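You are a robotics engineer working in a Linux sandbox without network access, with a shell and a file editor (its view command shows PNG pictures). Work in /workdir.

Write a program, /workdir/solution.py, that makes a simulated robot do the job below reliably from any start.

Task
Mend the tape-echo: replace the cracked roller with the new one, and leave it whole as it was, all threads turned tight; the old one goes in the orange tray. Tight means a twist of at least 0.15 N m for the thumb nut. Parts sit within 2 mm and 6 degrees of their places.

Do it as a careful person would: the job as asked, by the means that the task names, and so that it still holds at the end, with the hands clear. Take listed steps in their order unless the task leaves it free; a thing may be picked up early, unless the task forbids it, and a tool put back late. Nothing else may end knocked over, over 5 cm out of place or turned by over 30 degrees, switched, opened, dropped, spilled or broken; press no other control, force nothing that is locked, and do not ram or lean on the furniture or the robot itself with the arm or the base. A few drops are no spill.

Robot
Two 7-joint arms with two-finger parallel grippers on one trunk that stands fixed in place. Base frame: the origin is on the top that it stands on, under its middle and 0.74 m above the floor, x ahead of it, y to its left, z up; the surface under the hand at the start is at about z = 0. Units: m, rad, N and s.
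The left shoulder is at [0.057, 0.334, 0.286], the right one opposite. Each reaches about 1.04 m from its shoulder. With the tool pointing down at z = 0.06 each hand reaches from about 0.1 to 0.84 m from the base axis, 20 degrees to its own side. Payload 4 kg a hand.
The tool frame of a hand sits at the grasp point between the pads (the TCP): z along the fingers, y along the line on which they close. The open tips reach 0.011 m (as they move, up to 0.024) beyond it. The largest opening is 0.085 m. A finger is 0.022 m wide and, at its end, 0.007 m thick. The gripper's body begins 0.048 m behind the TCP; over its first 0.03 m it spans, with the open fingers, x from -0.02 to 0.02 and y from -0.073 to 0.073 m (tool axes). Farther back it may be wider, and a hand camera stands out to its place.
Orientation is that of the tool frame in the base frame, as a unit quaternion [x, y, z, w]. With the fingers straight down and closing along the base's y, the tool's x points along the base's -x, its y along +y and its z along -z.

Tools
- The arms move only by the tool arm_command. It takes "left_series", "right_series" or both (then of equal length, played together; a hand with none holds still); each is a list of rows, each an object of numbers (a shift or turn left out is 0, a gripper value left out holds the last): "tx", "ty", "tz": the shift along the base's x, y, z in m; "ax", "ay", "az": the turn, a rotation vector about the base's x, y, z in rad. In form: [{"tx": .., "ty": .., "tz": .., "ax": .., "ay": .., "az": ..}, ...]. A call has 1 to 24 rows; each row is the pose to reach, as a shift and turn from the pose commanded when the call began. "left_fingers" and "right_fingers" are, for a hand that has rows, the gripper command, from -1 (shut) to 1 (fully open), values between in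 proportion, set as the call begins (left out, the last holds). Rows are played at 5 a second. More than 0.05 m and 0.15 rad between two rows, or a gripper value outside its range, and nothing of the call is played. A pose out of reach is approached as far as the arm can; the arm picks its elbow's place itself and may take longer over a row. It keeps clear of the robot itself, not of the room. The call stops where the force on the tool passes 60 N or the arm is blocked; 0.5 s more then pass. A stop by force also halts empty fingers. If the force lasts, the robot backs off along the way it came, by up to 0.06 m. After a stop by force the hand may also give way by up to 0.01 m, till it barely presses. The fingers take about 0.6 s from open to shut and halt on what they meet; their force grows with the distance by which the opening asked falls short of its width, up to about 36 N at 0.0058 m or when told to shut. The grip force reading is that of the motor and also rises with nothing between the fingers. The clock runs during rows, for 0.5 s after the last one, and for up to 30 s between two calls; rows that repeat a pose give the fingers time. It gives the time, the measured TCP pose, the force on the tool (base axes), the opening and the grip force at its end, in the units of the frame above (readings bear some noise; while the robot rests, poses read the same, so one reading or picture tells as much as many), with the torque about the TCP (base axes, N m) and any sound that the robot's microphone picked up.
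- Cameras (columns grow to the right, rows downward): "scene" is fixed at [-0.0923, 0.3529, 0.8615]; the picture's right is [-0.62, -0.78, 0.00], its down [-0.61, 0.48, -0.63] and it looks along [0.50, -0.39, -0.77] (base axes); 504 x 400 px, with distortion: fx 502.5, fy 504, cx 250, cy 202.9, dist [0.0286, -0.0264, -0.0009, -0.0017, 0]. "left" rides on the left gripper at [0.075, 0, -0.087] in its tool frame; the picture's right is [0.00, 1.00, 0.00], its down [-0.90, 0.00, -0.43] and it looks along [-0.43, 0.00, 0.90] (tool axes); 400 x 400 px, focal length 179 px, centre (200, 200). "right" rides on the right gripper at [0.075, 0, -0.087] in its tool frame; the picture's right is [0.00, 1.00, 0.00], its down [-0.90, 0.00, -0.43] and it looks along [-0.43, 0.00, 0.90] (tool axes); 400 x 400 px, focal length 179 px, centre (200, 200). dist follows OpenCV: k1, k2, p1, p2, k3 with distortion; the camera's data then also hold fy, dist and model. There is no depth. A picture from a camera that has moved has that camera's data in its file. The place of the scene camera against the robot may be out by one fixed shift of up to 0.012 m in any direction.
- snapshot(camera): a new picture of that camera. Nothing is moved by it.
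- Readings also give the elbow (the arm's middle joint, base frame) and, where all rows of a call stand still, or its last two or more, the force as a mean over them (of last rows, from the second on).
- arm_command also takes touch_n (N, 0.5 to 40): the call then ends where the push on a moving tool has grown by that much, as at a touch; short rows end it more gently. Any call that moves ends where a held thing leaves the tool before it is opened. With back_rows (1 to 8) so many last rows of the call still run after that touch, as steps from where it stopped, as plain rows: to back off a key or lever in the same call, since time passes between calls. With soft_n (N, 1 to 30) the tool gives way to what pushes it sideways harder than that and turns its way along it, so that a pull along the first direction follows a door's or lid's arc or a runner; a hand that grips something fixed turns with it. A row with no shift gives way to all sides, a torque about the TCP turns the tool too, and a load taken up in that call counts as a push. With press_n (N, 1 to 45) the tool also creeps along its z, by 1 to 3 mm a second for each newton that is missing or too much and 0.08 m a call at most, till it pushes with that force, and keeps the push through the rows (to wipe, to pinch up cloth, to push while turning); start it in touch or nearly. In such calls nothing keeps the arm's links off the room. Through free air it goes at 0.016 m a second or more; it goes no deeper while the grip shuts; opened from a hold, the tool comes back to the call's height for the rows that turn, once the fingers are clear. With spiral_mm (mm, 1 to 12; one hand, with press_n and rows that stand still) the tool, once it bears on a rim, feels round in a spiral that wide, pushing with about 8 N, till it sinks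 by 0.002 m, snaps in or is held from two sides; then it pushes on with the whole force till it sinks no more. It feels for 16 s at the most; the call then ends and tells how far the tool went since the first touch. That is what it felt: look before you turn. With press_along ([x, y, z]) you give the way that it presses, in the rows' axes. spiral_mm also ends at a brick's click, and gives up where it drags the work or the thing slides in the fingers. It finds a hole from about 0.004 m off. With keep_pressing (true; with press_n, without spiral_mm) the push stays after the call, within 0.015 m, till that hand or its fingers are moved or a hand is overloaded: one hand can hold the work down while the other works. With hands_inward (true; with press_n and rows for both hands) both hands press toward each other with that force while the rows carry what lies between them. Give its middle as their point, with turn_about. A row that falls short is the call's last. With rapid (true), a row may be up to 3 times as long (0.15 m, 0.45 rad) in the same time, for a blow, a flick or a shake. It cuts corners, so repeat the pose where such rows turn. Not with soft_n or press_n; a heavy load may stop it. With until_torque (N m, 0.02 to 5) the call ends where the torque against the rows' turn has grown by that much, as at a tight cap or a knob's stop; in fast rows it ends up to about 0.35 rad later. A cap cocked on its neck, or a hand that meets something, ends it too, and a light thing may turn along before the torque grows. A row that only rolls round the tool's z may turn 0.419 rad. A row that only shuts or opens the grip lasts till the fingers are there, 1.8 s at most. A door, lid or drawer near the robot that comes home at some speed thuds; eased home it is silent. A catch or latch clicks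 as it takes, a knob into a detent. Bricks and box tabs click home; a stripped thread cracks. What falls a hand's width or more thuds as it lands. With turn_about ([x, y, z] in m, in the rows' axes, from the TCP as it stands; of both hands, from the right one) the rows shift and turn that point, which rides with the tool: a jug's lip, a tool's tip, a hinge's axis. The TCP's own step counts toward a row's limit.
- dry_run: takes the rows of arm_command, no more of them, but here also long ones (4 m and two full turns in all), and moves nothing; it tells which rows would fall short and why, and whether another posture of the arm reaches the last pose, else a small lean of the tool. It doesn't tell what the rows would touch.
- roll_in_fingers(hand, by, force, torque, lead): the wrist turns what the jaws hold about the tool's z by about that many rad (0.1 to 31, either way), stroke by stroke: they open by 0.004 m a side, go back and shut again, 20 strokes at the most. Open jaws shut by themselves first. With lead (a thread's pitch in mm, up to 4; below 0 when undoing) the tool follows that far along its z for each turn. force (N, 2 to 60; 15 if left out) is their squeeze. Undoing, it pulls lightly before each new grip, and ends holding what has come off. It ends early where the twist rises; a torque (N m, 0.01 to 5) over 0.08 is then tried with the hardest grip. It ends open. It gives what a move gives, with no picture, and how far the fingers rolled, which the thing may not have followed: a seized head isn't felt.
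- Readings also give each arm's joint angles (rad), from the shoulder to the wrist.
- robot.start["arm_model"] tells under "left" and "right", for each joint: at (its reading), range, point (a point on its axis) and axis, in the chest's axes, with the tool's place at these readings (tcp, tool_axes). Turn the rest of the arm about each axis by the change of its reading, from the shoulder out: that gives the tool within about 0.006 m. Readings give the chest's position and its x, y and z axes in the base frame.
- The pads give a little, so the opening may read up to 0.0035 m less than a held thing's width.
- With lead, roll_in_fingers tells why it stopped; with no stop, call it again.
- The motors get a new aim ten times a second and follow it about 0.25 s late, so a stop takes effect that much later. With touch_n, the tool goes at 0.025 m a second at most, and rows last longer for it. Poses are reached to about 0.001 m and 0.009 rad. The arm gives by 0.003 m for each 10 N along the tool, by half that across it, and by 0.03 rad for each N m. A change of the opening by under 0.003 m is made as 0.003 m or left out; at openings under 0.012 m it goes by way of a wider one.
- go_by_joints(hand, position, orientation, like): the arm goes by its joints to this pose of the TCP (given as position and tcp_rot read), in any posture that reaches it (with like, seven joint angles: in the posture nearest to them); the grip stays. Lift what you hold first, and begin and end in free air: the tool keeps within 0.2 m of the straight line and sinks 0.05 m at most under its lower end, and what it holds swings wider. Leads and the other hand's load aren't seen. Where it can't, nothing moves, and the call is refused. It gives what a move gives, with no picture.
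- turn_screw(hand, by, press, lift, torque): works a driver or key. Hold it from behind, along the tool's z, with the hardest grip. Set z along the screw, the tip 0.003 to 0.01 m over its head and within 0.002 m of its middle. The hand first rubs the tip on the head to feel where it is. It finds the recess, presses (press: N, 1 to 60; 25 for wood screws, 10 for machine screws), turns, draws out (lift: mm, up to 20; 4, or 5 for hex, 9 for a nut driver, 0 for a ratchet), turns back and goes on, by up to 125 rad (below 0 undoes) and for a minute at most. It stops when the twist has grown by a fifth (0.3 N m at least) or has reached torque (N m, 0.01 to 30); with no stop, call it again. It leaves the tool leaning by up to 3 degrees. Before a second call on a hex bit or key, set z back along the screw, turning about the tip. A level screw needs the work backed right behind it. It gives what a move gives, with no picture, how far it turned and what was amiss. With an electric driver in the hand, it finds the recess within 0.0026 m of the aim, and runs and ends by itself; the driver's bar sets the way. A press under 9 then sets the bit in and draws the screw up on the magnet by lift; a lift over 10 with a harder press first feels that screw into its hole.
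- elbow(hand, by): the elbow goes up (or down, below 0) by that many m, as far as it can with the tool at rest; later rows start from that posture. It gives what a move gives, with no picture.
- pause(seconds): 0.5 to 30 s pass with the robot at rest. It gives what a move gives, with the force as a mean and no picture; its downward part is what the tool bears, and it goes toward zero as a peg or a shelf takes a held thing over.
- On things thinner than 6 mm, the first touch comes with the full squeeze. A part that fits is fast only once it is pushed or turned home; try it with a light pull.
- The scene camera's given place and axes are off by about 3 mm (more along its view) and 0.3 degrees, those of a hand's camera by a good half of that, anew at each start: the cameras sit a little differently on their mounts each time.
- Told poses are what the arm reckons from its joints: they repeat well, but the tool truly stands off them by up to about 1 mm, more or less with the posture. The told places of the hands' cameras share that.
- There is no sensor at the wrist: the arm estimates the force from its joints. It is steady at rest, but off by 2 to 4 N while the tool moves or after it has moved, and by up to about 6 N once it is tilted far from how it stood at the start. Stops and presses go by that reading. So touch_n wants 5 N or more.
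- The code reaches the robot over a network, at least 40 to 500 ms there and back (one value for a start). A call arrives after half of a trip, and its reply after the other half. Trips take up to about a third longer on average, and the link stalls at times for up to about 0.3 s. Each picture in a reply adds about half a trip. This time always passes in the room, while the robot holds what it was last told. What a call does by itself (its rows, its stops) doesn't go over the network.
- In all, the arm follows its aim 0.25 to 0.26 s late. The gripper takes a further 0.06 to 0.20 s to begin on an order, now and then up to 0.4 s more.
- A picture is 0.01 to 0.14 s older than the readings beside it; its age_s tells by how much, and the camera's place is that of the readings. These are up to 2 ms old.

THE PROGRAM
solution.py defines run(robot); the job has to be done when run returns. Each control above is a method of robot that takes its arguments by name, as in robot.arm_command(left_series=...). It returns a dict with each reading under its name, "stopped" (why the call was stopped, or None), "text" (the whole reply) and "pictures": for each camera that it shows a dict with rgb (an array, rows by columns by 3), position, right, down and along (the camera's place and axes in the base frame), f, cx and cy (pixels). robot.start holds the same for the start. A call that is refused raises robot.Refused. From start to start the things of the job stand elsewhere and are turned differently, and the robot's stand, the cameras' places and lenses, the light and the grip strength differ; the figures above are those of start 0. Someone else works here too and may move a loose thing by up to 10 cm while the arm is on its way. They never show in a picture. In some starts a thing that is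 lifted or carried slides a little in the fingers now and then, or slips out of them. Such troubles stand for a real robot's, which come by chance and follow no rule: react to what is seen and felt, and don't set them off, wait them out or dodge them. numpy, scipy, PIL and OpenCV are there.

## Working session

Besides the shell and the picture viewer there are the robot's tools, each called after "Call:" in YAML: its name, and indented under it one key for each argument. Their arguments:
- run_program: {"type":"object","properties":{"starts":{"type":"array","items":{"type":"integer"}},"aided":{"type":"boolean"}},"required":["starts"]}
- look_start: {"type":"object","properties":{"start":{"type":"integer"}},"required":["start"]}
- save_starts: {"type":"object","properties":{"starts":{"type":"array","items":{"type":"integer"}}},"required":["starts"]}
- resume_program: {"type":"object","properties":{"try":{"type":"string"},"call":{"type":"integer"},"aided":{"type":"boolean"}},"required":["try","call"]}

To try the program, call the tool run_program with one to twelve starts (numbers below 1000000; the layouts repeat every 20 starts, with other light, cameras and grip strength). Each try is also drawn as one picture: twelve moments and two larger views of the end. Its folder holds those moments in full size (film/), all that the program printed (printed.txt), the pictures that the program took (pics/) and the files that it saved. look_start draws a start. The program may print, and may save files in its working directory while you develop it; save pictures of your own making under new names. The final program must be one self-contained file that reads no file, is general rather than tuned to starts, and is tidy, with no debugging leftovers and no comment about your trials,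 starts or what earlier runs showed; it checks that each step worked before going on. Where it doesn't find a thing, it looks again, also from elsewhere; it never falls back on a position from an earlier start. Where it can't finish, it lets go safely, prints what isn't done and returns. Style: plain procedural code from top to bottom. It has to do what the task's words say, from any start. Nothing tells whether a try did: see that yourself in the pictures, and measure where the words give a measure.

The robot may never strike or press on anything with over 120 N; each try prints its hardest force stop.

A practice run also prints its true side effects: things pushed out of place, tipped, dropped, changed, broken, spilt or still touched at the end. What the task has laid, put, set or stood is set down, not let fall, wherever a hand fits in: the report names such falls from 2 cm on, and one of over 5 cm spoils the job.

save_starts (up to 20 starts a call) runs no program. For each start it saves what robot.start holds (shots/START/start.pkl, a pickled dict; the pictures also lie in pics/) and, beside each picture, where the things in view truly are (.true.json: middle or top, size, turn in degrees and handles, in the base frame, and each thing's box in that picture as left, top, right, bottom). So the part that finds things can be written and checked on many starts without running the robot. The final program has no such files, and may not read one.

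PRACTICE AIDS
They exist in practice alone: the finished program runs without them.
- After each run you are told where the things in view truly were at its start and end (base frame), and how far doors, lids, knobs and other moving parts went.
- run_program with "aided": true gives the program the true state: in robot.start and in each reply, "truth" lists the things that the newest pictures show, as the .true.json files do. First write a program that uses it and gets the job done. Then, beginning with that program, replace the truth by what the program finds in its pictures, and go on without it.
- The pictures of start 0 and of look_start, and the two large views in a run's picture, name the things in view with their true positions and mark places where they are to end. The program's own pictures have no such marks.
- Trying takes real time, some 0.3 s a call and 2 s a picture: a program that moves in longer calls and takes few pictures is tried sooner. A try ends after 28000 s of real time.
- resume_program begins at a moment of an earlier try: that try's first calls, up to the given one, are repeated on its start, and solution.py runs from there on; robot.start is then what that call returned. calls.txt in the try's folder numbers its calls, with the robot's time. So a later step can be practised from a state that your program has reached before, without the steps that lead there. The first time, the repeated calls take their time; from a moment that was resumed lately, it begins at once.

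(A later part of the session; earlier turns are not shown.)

```bash
cd /workdir; sed -n 1,460p core.py
```

```text
"""Mend the tape echo: open it, swap the cracked roller for the new one and close it again.

One hand does the work, with its own camera. A place is [x, y, floor, angle]: where a thing's
middle is, the height that it stands on, and the hand's yaw for it. Lengths are in m.
"""
import cv2
import numpy as np
from scipy.optimize import least_squares
from scipy.spatial.transform import Rotation
from scipy.special import erf

SIDE = {'left': 1, 'right': -1}
SHOULDER = np.array([0.057, 0.334, 0.286])
UNTANGLED = [0.0, 0.3, -0.6, 1.5, 0.2, 1.4, 2.4]
WIDE = 0.085
TIPS = 0.024  # how far the shut fingers reach beyond the TCP

# The echo, in its own axes: x toward the knobs, y to the left.
BOARD, DECK, COVER_SEAT, NUT_SEAT, THREAD_START = 0.009, 0.059, 0.060, 0.098, 0.1042
COVER_AT = (-0.012, 0.0)
STUDS = {'left nut': (-0.012, 0.082), 'right nut': (-0.012, -0.082)}
SPINDLE = (-0.0185, -0.045)
SPINDLE_YAW = np.radians(-27)  # the fingers pass between stud, capstan and heads
STACK = {'old roller': 0.064, 'spacer': 0.076, 'cap': 0.082}
FITTINGS = [  # middle, half sizes, top
    ((0.0, 0.0), (0.085, 0.13), DECK),
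    *[((0.059, y), (0.013, 0.013), 0.076) for y in (-0.07, 0.0, 0.07)],
    *[((-0.012, y), (0.004, 0.004), 0.110) for y in (-0.082, 0.082)],
    *[((-0.012, y), (0.007, 0.007), 0.080) for y in (-0.11, 0.11)],
    ((-0.002, 0.02), (0.008, 0.03), 0.080),
    ((-0.011, -0.045), (0.015, 0.004), 0.086),
    ((-0.0185, -0.042), (0.007, 0.022), 0.064),
]
PITCH = 0.001
STROKE = np.radians([-78, 243])
TIGHT = 0.22

# grip: the TCP's height over a held part's foot; lead: how far its pin stands over its seat;
# hem: the height of its rim's lower edge; ring: the radius of the hole or hub that shows on top.
NUT = dict(kind='nut', width=0.0236, height=0.014, grip=0.026, lead=0.006, hem=0.005, ring=0.0035)
ROLLER = dict(width=0.0276, height=0.012, grip=0.025, lead=0.022, hem=0.001, ring=0.007)
PARTS = {
    'left nut': NUT,
    'right nut': NUT,
    'old roller': dict(ROLLER, kind='old roller'),
    'new roller': dict(ROLLER, kind='new roller'),
    'spacer': dict(kind='spacer', width=0.0184, height=0.006, grip=0.0245, lead=0.010, hem=0.002, ring=None),
    'cap': dict(kind='cap', width=0.0154, height=0.009, grip=0.0245, lead=0.004, hem=0.001, ring=None),
    'cover': dict(kind='cover', width=0.056, length=0.192, height=0.038, grip=0.036, lead=0.015),
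    'tray': dict(kind='tray', width=0.09, length=0.08, height=0.024),
}

job = {}


class Mishap(Exception):
    """One attempt went wrong; the step can be tried again."""


class Trouble(Exception):
    """The job cannot be finished."""


# ---------------------------------------------------------------- geometry

def turned(angle):
    c, s = np.cos(angle), np.sin(angle)
    return np.array([[c, -s], [s, c]])


def nearest_turn(angle, near, period):
    return angle + period * np.round((near - angle) / period)


def apart(a, b):
    return np.linalg.norm(np.subtract(a[:2], b[:2]))


def on_echo(xy):
    return job['echo'][:2] + np.asarray(xy) @ turned(job['echo'][2]).T


def set_echo(cover):
    angle = nearest_turn(cover[3] - np.pi / 2, 0, np.pi)
    job['echo'] = np.append(cover[:2] - turned(angle) @ COVER_AT, angle)


def within_reach(xy, z, hand):
    """The point nearest to xy where the hand can point straight down at height z."""
    shoulder = SHOULDER * (1, SIDE[hand], 1)
    rise = z + 0.31 - shoulder[2]
    least, most = np.sqrt(np.maximum(np.array([0.277, 0.695]) ** 2 - rise ** 2, 0))
    out = np.asarray(xy[:2]) - shoulder[:2]
    return shoulder[:2] + out * np.clip(np.linalg.norm(out), least, most) / np.linalg.norm(out)


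def reaches(place, hand):
    return all(apart(within_reach(place, z, hand), place) < 0.002 for z in (place[2] + 0.025, 0.15))


def block_of(name, place):
    part = PARTS[name]
    half = np.array([part.get('length', part['width']), part['width']]) / 2
    return place[:2], half, place[3], place[2] + part['height']


def blocks(without):
    """What stands in the way, each as middle, half sizes, angle and top."""
    fixed = [(on_echo(xy), half, job['echo'][2], top) for xy, half, top in FITTINGS]
    return fixed + [block_of(name, place) for name, place in job['places'].items() if name != without]


def gap_to(block, xy):
    """How far the points lie outside a block, seen from above (below 0: inside)."""
    over = np.abs((xy - block[0]) @ turned(block[2])) - block[1]
    return np.linalg.norm(np.maximum(over, 0), axis=-1) + np.minimum(over.max(-1), 0)


def in_seat(name, place):
    return name in job['seats'] and apart(place, job['seats'][name]) < 0.01


def floor_at(xy, name):
    """The height that a thing comes to rest on at these points."""
    places, angle = job['places'], job['echo'][2]
    tops = [(on_echo((0.01, 0)), (0.145, 0.29), angle, BOARD), (on_echo((0, 0)), (0.085, 0.13), angle, DECK)]
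    if 'cover' in places and name != 'cover':
        tops.append(block_of('cover', places['cover']))
    if 'tray' in places and name != 'tray':
        tops.append((*block_of('tray', places['tray'])[:3], places['tray'][2] + 0.004))
    if name in job['seats']:
        tops.append((job['seats'][name][:2], (0.007, 0.007), angle, job['seats'][name][2]))
    return np.max([np.where(gap_to(top, xy) < 0, top[3], 0.0) for top in tops], axis=0)


def opening_for(name):
    return PARTS[name]['width'] + (0.018 if name == 'cover' else 0.012)


def crowding(name, place, obstacles, margin):
    """0 where the part, and the open hand round it, keep clear of the obstacles; more the worse."""
    part, half_open = PARTS[name], opening_for(name) / 2
    points = []
    for y in np.arange(-0.07, 0.071, 0.005):
        rise = np.interp(abs(y) - half_open, [0.008, 0.011, 0.035], [-0.024, 0.005, 0.035])
        points += [(x, y, rise) for x in np.array([-1, 0, 1]) * (0.012 if rise < 0.01 else 0.018)]
    points += [(x, y, 0.06) for x in (-0.1, -0.075, -0.05) for y in (-0.03, 0, 0.03)]
    points += [(x, y, -part['grip']) for x in np.linspace(-0.5, 0.5, 21) * part.get('length', part['width'])
               for y in np.array([-0.5, 0, 0.5]) * part['width']]
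    points = np.array(points)
    xy = place[:2] + points[:, :2] @ turned(place[3]).T
    z = place[2] + part['grip'] + points[:, 2]
    return sum(np.sum(np.maximum(margin - gap_to(block, xy[z < block[3] - 0.002]), 0) ** 2) for block in obstacles)


def roomiest_yaw(name, place):
    leaflet = [(on_echo((0.3, 0)), (0.13 - 0.36 * z, 0.3), job['echo'][2], z + 0.03) for z in (0, 0.03, 0.06, 0.09)]
    obstacles = blocks(name) + leaflet
    yaws = job['echo'][2] + SIDE[job['hand']] * np.radians(np.arange(-75, 211, 15))
    costs = 1e-6 * np.abs(yaws) + [crowding(name, np.append(place[:3], yaw), obstacles, 0.008) for yaw in yaws]
    for failed in job['failed grips']:
        if apart(failed, place) < 0.02:
            costs += 1e-4 * np.cos(yaws - failed[3]) ** 4
    return yaws[np.argmin(costs)]


def free_spot(name, hands):
    """Where to lay a part aside: on the front of the deck or before the echo, else beside the echo."""
    obstacles = blocks(name) + job['shunned']
    if PARTS[name] is NUT:
        cover = job['seats']['cover']
        obstacles.append((cover[:2], (0.016, 0.08), cover[3], NUT_SEAT))  # where the fingers take the cover
    row = sorted(np.arange(-0.11, 0.111, 0.005), key=lambda y: apart(on_echo((0, y)), aim()))
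    front = [(-0.067, y, DECK) for y in row] + [(-0.117, y, BOARD) for y in row]
    sides = [(x, s * y, BOARD) for x in np.arange(-0.1, 0.1, 0.01) for y in np.arange(0.18, 0.26, 0.01) for s in (1, -1)]
    sides.sort(key=lambda at: apart(at, (-0.07, -SIDE[job['worker']] * 0.21)))
    for x, y, floor in sides if name == 'cover' else front + sides:
        spot = np.array([*on_echo((x, y)), floor, job['echo'][2]])
        if all(reaches(spot, hand) for hand in hands) and crowding(name, spot, obstacles, 0.012) == 0:
            return spot
    raise Trouble(f'there is no room to lay the {name} down')


# ---------------------------------------------------------------- seeing

def look():
    """A picture from the hand's camera, with the camera's place corrected."""
    hand = job['hand']
    picture = dict(job['robot'].snapshot(camera=hand)['pictures'][hand])
    return corrected(picture, job['camera error'][hand])


def heading(picture):
    return np.arctan2(picture['down'][1], picture['down'][0])


def corrected(picture, error):
    return dict(picture, position=picture['position'] + np.append(turned(heading(picture)) @ error[:2], error[2]))


def grid(middle, half, cell):
    steps = np.arange(-round(half / cell), round(half / cell) + 1) * cell
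    return np.stack(np.meshgrid(middle[0] + steps, middle[1] + steps, indexing='ij'), -1)


def pixels_of(picture, xy, z):
    ray = np.dstack([xy, np.full(xy.shape[:2], z)]) - picture['position']
    depth = np.maximum(ray @ picture['along'], 1e-3)
    column = picture['cx'] - 0.5 + picture['f'] * (ray @ picture['right']) / depth
    row = picture['cy'] - 0.5 + picture['f'] * (ray @ picture['down']) / depth
    return column.astype(np.float32), row.astype(np.float32)


def in_view(picture, xy, z):
    """Which of the points lie in the part of the picture that the fingers leave free."""
    column, row = pixels_of(picture, xy, z)
    return (np.abs(column - 200) < 192) & (row > 8) & (row < 215)


def from_above(picture, xy, z):
    """The picture's colours at a grid of points on the level z."""
    rgb = np.asarray(picture['rgb'], np.float32)
    return cv2.remap(rgb, *pixels_of(picture, xy, z), cv2.INTER_LINEAR, borderMode=cv2.BORDER_REPLICATE)


def stripes(xy, angle, scale, blur):
    """The three white stripes along the cover."""
    along, across = np.moveaxis(xy @ turned(angle) / scale, -1, 0)
    ends = 1 + erf((0.055 - np.abs(along)) / blur)
    return ends * sum(np.exp(-((across - offset) / blur) ** 2) for offset in (-0.007, 0, 0.007))


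def standardised(values):
    return (values - values.mean()) / (values.std() + 1e-6)


def light_lines(picture, xy, z):
    """What is light and narrower than 7 mm, at a grid of points on the level z."""
    size = round(0.0035 / apart(xy[0, 0], xy[0, 1])) * 2 + 1
    return cv2.morphologyEx(from_above(picture, xy, z).mean(2), cv2.MORPH_TOPHAT, np.ones((size, size), np.uint8))


def fit_stripes(picture, near, z, half):
    """The stripes' middle, angle and seeming scale on the level z, and how well they match (up to 1)."""
    xy, window = grid(near, half + 0.07, 0.001), grid((0, 0), 0.07, 0.001)
    lines, middles = light_lines(picture, xy, z), xy[70:-70, 70:-70]
    free = in_view(picture, middles, z)
    matches = []
    for angle in np.radians(np.arange(0, 180, 3)):
        inside = (np.abs(window @ turned(angle)) < (0.064, 0.016)).all(2)
        pattern = np.zeros(inside.shape, np.float32)
        pattern[inside] = standardised(stripes(window[inside], angle, 1, 0.002))
        box = np.float32(inside / inside.sum())
        spread = cv2.matchTemplate(lines ** 2, box, cv2.TM_CCORR) - cv2.matchTemplate(lines, box, cv2.TM_CCORR) ** 2
        match = cv2.matchTemplate(lines, pattern * box, cv2.TM_CCORR) / np.sqrt(np.abs(spread) + 25)
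        best = np.unravel_index((match * free).argmax(), match.shape)
        matches.append((match[best], *middles[best], angle))
    guess = [*max(matches)[1:], 1, 0.0018]
    for _ in range(2):
        xy = grid((0, 0), 0.063, 0.0005)[:, 96:-96] @ turned(guess[2]).T + guess[:2]
        lines = standardised(light_lines(picture, xy, z))
        fit = least_squares(lambda q: (standardised(stripes(xy - q[:2], *q[2:])) - lines).ravel(), guess,
                            bounds=([-2, -2, -7, 0.5, 0.0005], [2, 2, 7, 2, 0.0035]),
                            x_scale=[0.001, 0.001, 0.01, 0.01, 0.001], max_nfev=30)
        guess = fit.x
    return fit.x[:2], fit.x[2], fit.x[3], 1 - np.mean(fit.fun ** 2) / 2


def see_cover(picture, near, floor, half):
    xy, angle, scale, match = fit_stripes(picture, near, floor + PARTS['cover']['height'], half)
    if match > 0.8 and abs(scale - 1) < 0.07:
        return match - abs(scale - 1), np.array([*xy, floor, angle])


def see_tray(picture, near, half):
    xy = grid(near, half + 0.07, 0.001)
    red, green, blue = np.moveaxis(np.log(from_above(picture, xy, BOARD + 0.022) + 8), -1, 0)
    orange = np.uint8((red - green > 0.4) & (green - blue > 0.3))
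    orange = cv2.morphologyEx(orange, cv2.MORPH_OPEN, np.ones((3, 3), np.uint8))
    outlines = cv2.findContours(orange, cv2.RETR_EXTERNAL, cv2.CHAIN_APPROX_SIMPLE)[0]
    for outline in sorted(outlines, key=cv2.contourArea, reverse=True):
        (column, row), sides, _ = cv2.minAreaRect(outline)
        if 70 < min(sides) and max(sides) < 115 and cv2.contourArea(outline) > 0.6 * np.prod(sides):
            return np.array([*(xy[0, 0] + np.array([row, column]) * 0.001), BOARD, job['echo'][2]])


def edges(shades, cell):
    """Each point's edge as a vector at twice its angle, of a length that levels off at 1."""
    gx, gy = np.gradient(cv2.GaussianBlur(shades, (0, 0), 0.0005 / cell), cell * 1000, axis=(0, 1))
    xx, yy, xy = (gx * gx).mean(2), (gy * gy).mean(2), (gx * gy).mean(2)
    strength = np.sqrt(xx + yy) + 1e-6
    return np.dstack([xx - yy, 2 * xy]) / (strength * (strength + 0.1))[..., None]


def shifted(image, by):
    matrix = np.array([[1, 0, -by[1]], [0, 1, -by[0]]], float)
    return cv2.warpAffine(image, matrix, image.shape[::-1], borderMode=cv2.BORDER_REPLICATE)


def ring_colour(shades, inner, outer, cell):
    """Brightness, redness and yellowness (all as logarithms) of a ring round each point."""
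    radius = np.linalg.norm(grid((0, 0), outer, cell), axis=2)
    ring = np.float32((radius >= inner) & (radius <= outer))
    red, green, blue = np.moveaxis(cv2.filter2D(shades, -1, ring / ring.sum()), -1, 0)
    return (red + green + blue) / 3, red - green, green - blue


def coloured_like(part, shades, cell):
    radius = part['width'] / 2
    light, red, yellow = ring_colour(shades, 0.65 * radius, 0.88 * radius, cell)
    _, _, hub_yellow = ring_colour(shades, 0.28 * radius, 0.45 * radius, cell)
    grey = (red > -0.1) & (red < 0.26) & (yellow < 0.36)
    return {
        'nut': grey & (light > 3.9) & (hub_yellow < yellow + 0.15),
        'cap': red - yellow > 0.4,
        'spacer': (red > 0.18) & (yellow - red > 0.25),
        'new roller': grey & (hub_yellow > yellow + 0.15),
        'old roller': (red > 0.24) & (hub_yellow > yellow + 0.1),
    }[part['kind']]


def round_scores(picture, part, xy, floor, cell):
    """How well the part would fit the picture with its middle at each point: outline, ring and colour."""
    shades = np.log(from_above(picture, xy, floor + part['height']) + 8)
    top, foot = edges(shades, cell), edges(np.log(from_above(picture, xy, floor + part['hem']) + 8), cell)
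    to_camera = picture['position'][:2] - xy
    outline = ring = 0
    for angle in np.arange(32) * np.pi / 16:
        out, radial = turned(angle)[:, 0], np.float32(turned(2 * angle)[:, 0])
        rim = out * part['width'] / 2 / cell
        outline += np.maximum(shifted(top @ radial, rim), (to_camera @ out > 0) * shifted(foot @ radial, rim)) / 32
        if part['ring']:
            ring += shifted(top @ radial, out * part['ring'] / cell) / 32
    score = (2 * outline + ring) / 3 if part['ring'] else outline
    return score * coloured_like(part, shades, cell)


def see_round(picture, name, near, floor, half):
    part, wide = PARTS[name], half > 0.05
    cell = 0.001 if wide else 0.0004
    xy = grid(near, half + part['width'] / 2, cell)
    score = round_scores(picture, part, xy, floor, cell)
    score *= (np.abs(xy - near[:2]).max(2) <= half) & (floor_at(xy, name) == floor)
    if wide:
        score *= in_view(picture, xy, floor + part['height'])
        for block in blocks(name) + job['shunned']:
            score *= (block[3] < floor + 0.005) | (gap_to(block, xy) > 0) | (block[1][1] > 0.04)
    best = np.unravel_index(score.argmax(), score.shape)
    if score[best] > 0.25:
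        return score[best], np.array([*xy[best], floor, 0.0])


def see(picture, name, near, half):
    """The place of a thing within half of near, or None."""
    if name == 'tray':
        return see_tray(picture, near, half)
    floors = np.unique(floor_at(grid(near, half, 0.005), name))
    if name == 'cover':
        found = [see_cover(picture, near, floor, half) for floor in floors]
        found = [hit for hit in found if hit and floor_at(hit[1][:2], name) == hit[1][2]]
    else:
        found = [hit for floor in floors if (hit := see_round(picture, name, near, floor, half))]
    if found:
        # A thing also fits, nearly as well, a little farther off on a floor below its own.
        score, place = max(found, key=lambda hit: hit[0])
        rivals = [hit[1] for hit in found if hit[0] > 0.7 * score and apart(hit[1], place) < 0.03]
        return max(rivals, key=lambda rival: rival[2])


def scan(picture, name):
    """The place of a thing anywhere in the picture, or None."""
    height = picture['position'][2]
    middle = picture['position'][:2] + 0.2 * height * turned(heading(picture))[:, 0]
    return see(picture, name, middle, 0.65 * height)


# ---------------------------------------------------------------- moving

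def reading(what):
    return job['reading'][f"{job['hand']}_{what}"]


def measured():
    """The TCP's position and yaw; the wrist's joint tells which full turn the yaw is in."""
    x, y, _ = Rotation.from_quat(reading('tcp_rot')).apply([-1, 0, 0])
    roughly = SIDE[job['hand']] * (2.0 - reading('joint angles')[6])
    return np.append(reading('position'), nearest_turn(np.arctan2(y, x), roughly, 2 * np.pi))


def aim():
    return job['aim'][job['hand']]


def holds(name):
    return -0.005 < reading('finger_gap') - PARTS[name]['width'] < 0.003


def move(goal, opening=None, step=0.045, wait=0, **options):
    """Go straight to [x, y, z, yaw], the tool upright. Returns why the move was stopped, if it was."""
    hand, change = job['hand'], np.subtract(goal, aim())
    lean = np.cross(Rotation.from_quat(reading('tcp_rot')).apply([0, 0, 1]), [0, 0, -1])[:2]
    if abs(change[3]) > 0.5:
        options['rapid'] = True
    if abs(change[3]) > 0.5 or not change.any():
        lean *= 0
    whole = np.r_[change[:3], lean, change[3]]
    turn = 0.41 if 'rapid' in options else 0.14
    count = int(np.ceil(max(np.linalg.norm(whole[:3]) / step, np.linalg.norm(whole[3:]) / turn, 1)))
    count = min(count, 24 - wait)
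    shares = [0] * wait + [(i + 1) / count for i in range(count)]
    options[hand + '_series'] = [dict(zip(('tx', 'ty', 'tz', 'ax', 'ay', 'az'), (whole * s).tolist())) for s in shares]
    if opening is not None:
        options[hand + '_fingers'] = min(2 * opening / WIDE - 1, 1)
    job['reading'] = job['robot'].arm_command(**options)

    # Rows count from the commanded pose, which is not told: keep an estimate of it.
    stopped, miss = job['reading']['stopped'], measured() - goal
    job['aim'][hand] = goal + miss * (1 if stopped or np.linalg.norm(miss[:3]) > 0.003 else 0.25)
    if job['held'] and not holds(job['held']):
        name, job['held'] = job['held'], None
        job['places'][name] = np.array([*aim()[:2], floor_at(aim()[:2], name), aim()[3]])
        raise Mishap(f'the {name} slipped out of the fingers')
    if 'touch_n' not in options and 'press_n' not in options and (stopped or np.linalg.norm(miss[:3]) > 0.012):
        raise Mishap(f'the arm did not get there ({stopped or "out of reach"})')
    return stopped


def at_height(z):
    return np.array([*aim()[:2], z, aim()[3]])


def fingers(opening):
    move(aim(), opening, wait=1)


def feel(goal, force, step=0.004):
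    """Go slowly till the tool meets something. Returns the height reached."""
    move(goal, step=step, touch_n=force)
    return measured()[2]


def clear_height(xy):
    """The lowest height at which the hand and what it holds pass over everything on the way to xy."""
    name = job['held']
    if name in (None, 'cover'):
        return 0.158 if name else 0.15
    way = np.linspace(aim()[:2], xy[:2], 60)
    tops = [block[3] for block in blocks(name) if gap_to(block, way).min() < 0.03]
    return max(tops + [BOARD]) + 0.012 + PARTS[name]['grip']


def travel(xy, z, yaw, opening=None):
    if apart(xy, aim()) > 0.012 or abs(yaw - aim()[3]) > 0.1:
        high = max(clear_height(xy), z)
        if aim()[2] < high - 0.003:
            move(at_height(high))
        move([*xy[:2], high, yaw], opening)
        if high == z:
            return
    move([*xy[:2], z, yaw], opening)
```

```bash
cd /workdir; sed -n 460,900p core.py
```

```text
    move([*xy[:2], z, yaw], opening)


def park():
    side = SIDE[job['hand']]
    move(at_height(max(aim()[2], 0.25)))
    move([0.36, side * 0.25, 0.34, 0])
    move([0.38, side * 0.52, 0.36, side * 1.1])


def change_hands():
    park()
    job['hand'] = 'left' if job['hand'] == 'right' else 'right'
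    move([0.33, SIDE[job['hand']] * 0.17, 0.3, 0])


# ---------------------------------------------------------------- finding, taking and laying

def close_in(name, place):
    """Hover over a thing till two looks in a row agree on its place. None if it is not there."""
    part = PARTS[name]
    hover = part['height'] + {'cover': 0.062, 'tray': 0.1}.get(name, 0.045)
    opening = None if job['held'] else opening_for(name) + (0.011 if name == 'cover' else 0.004)
    for looks in range(5):
        travel(place, place[2] + hover, place[3], opening)
        seen = see(look(), name, place, 0.04 if name == 'tray' else 0.018)
        if seen is None:
            return None
        seen[3] = nearest_turn(seen[3], place[3], np.pi) if name == 'cover' else place[3]
        if looks and seen[2] == place[2] and apart(seen, place) < (0.004 if name == 'tray' else 0.002):
            return (seen + place) / 2
        place = seen


def with_yaw(name, place, last):
    """The place, with the yaw to take the thing by."""
    if name == 'tray':
        yaw = job['echo'][2]
    elif name == 'cover':
        yaw = nearest_turn(nearest_turn(place[3], last[3], np.pi), SIDE[job['hand']] * 1.4, 2 * np.pi)
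    elif in_seat(name, place):
        yaw = job['seats'][name][3]
    else:
        yaw = roomiest_yaw(name, place)
    return np.append(place[:3], yaw)


def lookouts(near):
    posts = [on_echo((x, y)) for x in (0.13, -0.01) for y in (0, 0.15, -0.15, 0.3, -0.3)]
    posts.sort(key=lambda post: apart(post, near))
    above = np.array([min(near[0] + 0.04, on_echo((0.13, 0))[0]), near[1]])
    return [above] + posts[:3] + [above] + posts[3:]


def locate(name):
    """Find a thing and hover over it, looking round from several places if it is not where it was."""
    last = job['places'].get(name)
    for source in lookouts(on_echo((0.1, 0))) if last is None else [last] + lookouts(last):
        place = source
        if len(source) == 2:
            travel(within_reach(source, 0.17, job['hand']), 0.17, 0, None if job['held'] else WIDE)
            place = scan(look(), name)
            if place is None:
                continue
        if not reaches(place, job['hand']):
            other = 'left' if job['hand'] == 'right' else 'right'
            if job['held'] or not reaches(place, other):
                continue
            change_hands()
        place = close_in(name, with_yaw(name, place, last))
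        if place is not None:
            job['places'][name] = place
            return place
    raise Mishap(f'the {name} was not found')


def grip(name, place):
    level = place[2] + PARTS[name]['grip']
    move([*place[:2], level + 0.02, place[3]], opening_for(name))
    down = feel([*place[:2], level, place[3]], 10) < level + 0.003
    if down:
        fingers(0)
    if not (down and holds(name)):
        job['failed grips'].append(place)
        raise Mishap(f'the fingers missed the {name}' if down else f'the fingers met something over the {name}')


def stroke_ends():
    """The least and the greatest yaw of a stroke at a nut."""
    return np.sort(STROKE * SIDE[job['hand']])


def note_nut(name, height):
    """A nut's seat is as high as the nut stands on its thread."""
    xy, height = on_echo(STUDS[name]), np.clip(height, NUT_SEAT, THREAD_START)
    job['seats'][name] = job['places'][name] = np.array([*xy, height, job['echo'][2]])


def swing(name, yaw):
    """Turn the open hand round a nut on its stud."""
    move([*aim()[:2], job['seats'][name][2] + NUT['grip'], yaw], opening_for(name), wait=2)


def stroke(name, yaw):
    """Grip a nut on its stud and turn it to this yaw, following the thread."""
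    rise = PITCH * (yaw - aim()[3]) / (2 * np.pi)
    move([*aim()[:2], aim()[2] + rise, yaw], 0, wait=2)
    if not holds(name):
        raise Mishap(f'the fingers lost their hold on the {name}')
    note_nut(name, job['seats'][name][2] + rise)


def comes_off():
    """A light pull on the gripped nut: does it follow?"""
    start = aim()
    if feel(at_height(start[2] + 0.005), 8, step=0.002) > start[2] + 0.003:
        return True
    move(start)
    return False


def unscrew(name, place):
    low, high = stroke_ends()
    travel(place, 0.15, low)
    grip(name, np.append(place[:3], low))
    for _ in range(12):
        stroke(name, high)
        if job['seats'][name][2] > THREAD_START - 0.0003 and comes_off():
            return
        swing(name, low)
    raise Trouble(f'the {name} does not come off')


def pick(name):
    """Find a part and lift it; a nut on its stud is unscrewed for that."""
    place = locate(name)
    if name in STUDS and in_seat(name, place):
        unscrew(name, place)
    else:
        grip(name, place)
    job['held'] = name
    move(at_height(aim()[2] + 0.028), step=0.01)


def release(place):
    name, job['held'] = job['held'], None
    job['places'][name] = place
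    fingers(opening_for(name))
    move(at_height(aim()[2] + 0.03))


def lay(spot):
    """Set the held part down on a spot and let go of it."""
    name = job['held']
    level = spot[2] + PARTS[name]['grip']
    travel(spot, level + 0.018, spot[3])
    for _ in range(2):
        if feel([*spot[:2], level - 0.008, spot[3]], 7) < level + 0.009:
            return release(spot)
    job['shunned'].append(block_of(name, spot))
    raise Mishap(f'something is in the way under the {name}')


def lay_aside(name):
    lay(free_spot(name, {job['hand'], job['worker']}))


def bring(name, deliver):
    """Pick a part up wherever it lies and deliver it; what only the other hand reaches is passed over first."""
    pick(name)
    if job['hand'] != job['worker']:
        lay_aside(name)
        change_hands()
        pick(name)
    deliver(name)


def recover():
    """Get clear, and put down a part that is still held so that it is gripped afresh."""
    if not job['held'] and reading('finger_force') > 5:
        fingers(reading('finger_gap') + 0.012)
    move(at_height(max(aim()[2], clear_height(aim()))), step=0.02)
    if job['held']:
        lay_aside(job['held'])


# ---------------------------------------------------------------- the steps of the job

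def spread_arms():
    """Bring both arms, in a plain posture, to where their cameras overlook the table."""
    for hand, side in SIDE.items():
        job['hand'] = hand
        job['aim'][hand] = measured()
        joints = reading('joint angles')
        if abs(joints[0]) > 1.5 or joints[6] < 0:
            move([0.38, side * max(0.28, side * aim()[1]), 0.40, aim()[3]])
            job['reading'] = job['robot'].go_by_joints(hand=hand, position=[0.38, side * 0.25, 0.40],
                                                       orientation=[0, 1, 0, 0], like=UNTANGLED)
            job['aim'][hand] = measured()
    for hand, side in SIDE.items():
        job['hand'] = hand
        move([0.33, side * 0.17, 0.32, 0], WIDE)


def find_echo():
    """Find the echo by its cover, and the tray and the new roller beside it."""
    for x, y, z in [(0.33, 0.17, 0.32), (0.40, 0.15, 0.38), (0.34, 0.3, 0.34)]:
        pictures = []
        for hand, side in SIDE.items():
            job['hand'] = hand
            move([x, side * y, z, 0])
            pictures.append(look())
        hits = [see_cover(picture, picture['position'] + (0.07, 0, 0), COVER_SEAT, 0.24) for picture in pictures]
        if any(hits):
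            break
    else:
        raise Mishap('the echo was not found')
    cover = max(filter(None, hits), key=lambda hit: hit[0])[1]
    set_echo(cover)
    job['places']['cover'] = cover
    for name in ('tray', 'new roller'):
        for picture in pictures:
            place = scan(picture, name)
            if place is not None:
                job['places'].setdefault(name, place)
    job['worker'] = 'left' if cover[1] > 0 else 'right'
    job['hand'] = 'right' if cover[1] > 0 else 'left'
    park()
    job['hand'] = job['worker']


def calibrate():
    """Look at the cover from three sides: that tells where it is, and how the camera really sits."""
    hand, cover = job['hand'], job['places']['cover']
    z = COVER_SEAT + PARTS['cover']['height']
    pictures = []
    for quarter in (2, 1, 0):
        travel(cover, 0.16, job['echo'][2] + SIDE[hand] * quarter * np.pi / 2, WIDE)
        pictures.append(look())
    error = np.zeros(3)
    for _ in range(3):
        middles, angles, scales, matches = zip(*[fit_stripes(corrected(p, error), cover, z, 0.015) for p in pictures])
        if min(matches) < 0.7:
            raise Mishap('the cover cannot be made out from close by')
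        system = np.vstack([np.hstack([np.eye(2), -turned(heading(p))]) for p in pictures])
        solution = np.linalg.lstsq(system, np.ravel(middles), rcond=None)[0]
        error += [*solution[2:], (pictures[0]['position'][2] - z) * (2 / (scales[0] + scales[2]) - 1)]
    job['camera error'][hand] = error
    note_seats(np.array([*solution[:2], COVER_SEAT, np.mean(angles)]))
    for name in STUDS:
        note_nut(name, NUT_SEAT)


def note_seats(cover):
    """From the place of the seated cover, work out where every part belongs."""
    set_echo(cover)
    seats, angle = job['seats'], job['echo'][2]
    seats['cover'] = job['places']['cover'] = np.append(cover[:3], angle + SIDE[job['worker']] * np.pi / 2)
    for name, stud in STUDS.items():
        seats[name] = np.array([*on_echo(stud), THREAD_START, angle])
    for name, floor in STACK.items():
        seats[name] = job['places'][name] = np.array([*on_echo(SPINDLE), floor, angle + SPINDLE_YAW])
    seats['new roller'] = seats['old roller']


def measure_again():
    cover = close_in('cover', job['seats']['cover'])
    if cover is None:
        raise Mishap('the cover is not on the echo')
    note_seats(cover)


def put_in_tray(name):
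    tray = locate('tray')
    lay(np.append([*tray[:2], tray[2] + 0.004], tray[3]))
    if apart(locate(name), locate('tray')) > 0.035:
        raise Mishap(f'the {name} is not in the tray')


def lower_onto_pin(name, seat, force):
    """Bring the held part down over its pin, feeling for the hole if it lands on the pin's end."""
    part = PARTS[name]
    level = seat[2] + part['grip']
    travel(seat, level + part['lead'] + 0.01, seat[3])
    if feel([*seat[:2], level - 0.008, seat[3]], force) > level + 0.0015:
        move(aim(), press_n=9, spiral_mm=5)
    if measured()[2] > level + part['lead'] - 0.002:
        raise Mishap(f'the {name} does not go onto its pin')


def check_seated(name):
    seat = np.append(measured()[:2], job['seats'][name][2:])
    release(seat)
    place = close_in(name, seat)
    if place is None or place[2] != seat[2] or apart(place, seat) > 0.005:
        raise Mishap(f'the {name} is not in its seat')
    job['places'][name] = place


def check_down(name):
    """Touch the top of a seated part with the shut fingers: its height tells that it is right down."""
    top = job['seats'][name][2] + PARTS[name]['height'] + TIPS
    move(at_height(top + 0.02))
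    fingers(0)
    rise = feel(at_height(top - 0.008), 6) - top
    move(at_height(top + 0.02))
    if abs(rise) > 0.0025:
        if name in STUDS:
            note_nut(name, NUT_SEAT + rise)
        raise Mishap(f'the {name} is not right down')


def put_on_spindle(name):
    lower_onto_pin(name, job['seats'][name], 13)
    check_seated(name)


def press_cap_on(name):
    seat = job['seats'][name]
    level = seat[2] + PARTS[name]['grip']
    travel(seat, level + 0.014, seat[3])
    feel([*seat[:2], level - 0.012, seat[3]], 20, step=0.002)
    if 'snap' not in job['reading']['text']:
        move(aim(), press_n=20, spiral_mm=5)
    if 'snap' not in job['reading']['text']:
        raise Mishap('the cap did not snap home')
    check_seated(name)


def wriggle(shift):
    """Shift the held cover along its length and turn it to and fro, pressing lightly, for its holes to find the studs."""
    hand, (x, y) = job['hand'], shift * turned(aim()[3])[:, 0]
    turns = np.radians(np.interp(np.arange(1, 18), [0, 4, 12, 16], [0, 2.4, -2.4, 0]))
    rows = [{'tx': x, 'ty': y, 'az': turn} for turn in turns.tolist()]
    job['reading'] = job['robot'].arm_command(press_n=6, **{hand + '_series': rows})
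    job['aim'][hand] = np.array([aim()[0] + x, aim()[1] + y, measured()[2] - 0.002, aim()[3]])


def put_cover_on(name):
    seat, part = job['seats'][name], PARTS[name]
    level = seat[2] + part['grip']
    travel(seat, level + part['lead'] + 0.012, seat[3])
    for shift in (0, 0.0015, -0.003, 0.0045, -0.006, 0.003):
        if feel(at_height(level - 0.008), 7) < level + part['lead'] / 2:
            break
        wriggle(shift)
    else:
        raise Mishap('the cover does not go over the studs')
    check_seated(name)
    check_down(name)


def start_nut(name):
    low, high = stroke_ends()
    lower_onto_pin(name, np.append(job['seats'][name][:3], high), 7)
    move(at_height(aim()[2] - 0.0015))
    job['held'] = None
    note_nut(name, THREAD_START)
    stroke(name, low)
    move(at_height(aim()[2] + 0.001))
    if comes_off():
        job['held'] = name
        note_nut(name, THREAD_START)
        raise Mishap(f'the {name} did not catch its thread')


def tighten(name):
    low, high = stroke_ends()
    for _ in range(10):
        to_go = (job['seats'][name][2] - NUT_SEAT) / PITCH * 2 * np.pi
        if to_go > 0.5:
            swing(name, high)
            stroke(name, max(low, high - to_go))
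    swing(name, (low + high) / 2)
    for _ in range(3):
        job['reading'] = job['robot'].roll_in_fingers(hand=job['hand'], by=10, torque=TIGHT, lead=PITCH * 1000)
        job['aim'][job['hand']] = measured()
        if 'torque asked' in (job['reading']['stopped'] or ''):
            return
    raise Mishap(f'the {name} does not get tight')


def screw_on(name):
    start_nut(name)
    tighten(name)
    check_down(name)


def hands_clear():
    if job['held']:
        feel(at_height(0.02), 7, step=0.02)
        job['held'] = None
    fingers(reading('finger_gap') + 0.012)
    move(at_height(max(aim()[2], 0.25)))


STEPS = [
    ('spread the arms', spread_arms),
    ('find the echo', find_echo),
    ('measure the echo', calibrate),
    ('take the left nut off', bring, 'left nut', lay_aside),
    ('take the right nut off', bring, 'right nut', lay_aside),
    ('measure the echo again', measure_again),
    ('take the cover off', bring, 'cover', lay_aside),
    ('take the cap off', bring, 'cap', lay_aside),
    ('take the spacer off', bring, 'spacer', lay_aside),
    ('put the cracked roller in the tray', bring, 'old roller', put_in_tray),
    ('put the new roller on', bring, 'new roller', put_on_spindle),
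    ('put the spacer back', bring, 'spacer', put_on_spindle),
    ('press the cap on', bring, 'cap', press_cap_on),
    ('put the cover back', bring, 'cover', put_cover_on),
    ('screw the left nut on', bring, 'left nut', screw_on),
    ('screw the right nut on', bring, 'right nut', screw_on),
]


def persist(step, arguments):
    """Do a step; after a mishap, get clear and begin it again."""
    for attempt in range(7):
        try:
            if attempt:
                recover()
            return step(*arguments)
        except Mishap as mishap:
            print(f'Mishap: {mishap}.')
    raise Trouble('too many attempts went wrong')


def run(robot):
    job.clear()
    job.update({'robot': robot, 'reading': robot.start, 'hand': 'left', 'held': None, 'aim': {}, 'places': {},
                'seats': {}, 'shunned': [], 'failed grips': [],
                'camera error': {hand: np.zeros(3) for hand in SIDE}})
    for index, (_, step, *arguments) in enumerate(STEPS):
        try:
            persist(step, arguments)
        except (Trouble, robot.Refused) as trouble:
            print(f'Stopped: {trouble}. Not done:', ', '.join(rest[0] for rest in STEPS[index:]) + '.')
            break
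    else:
        print('The echo is mended.')
```

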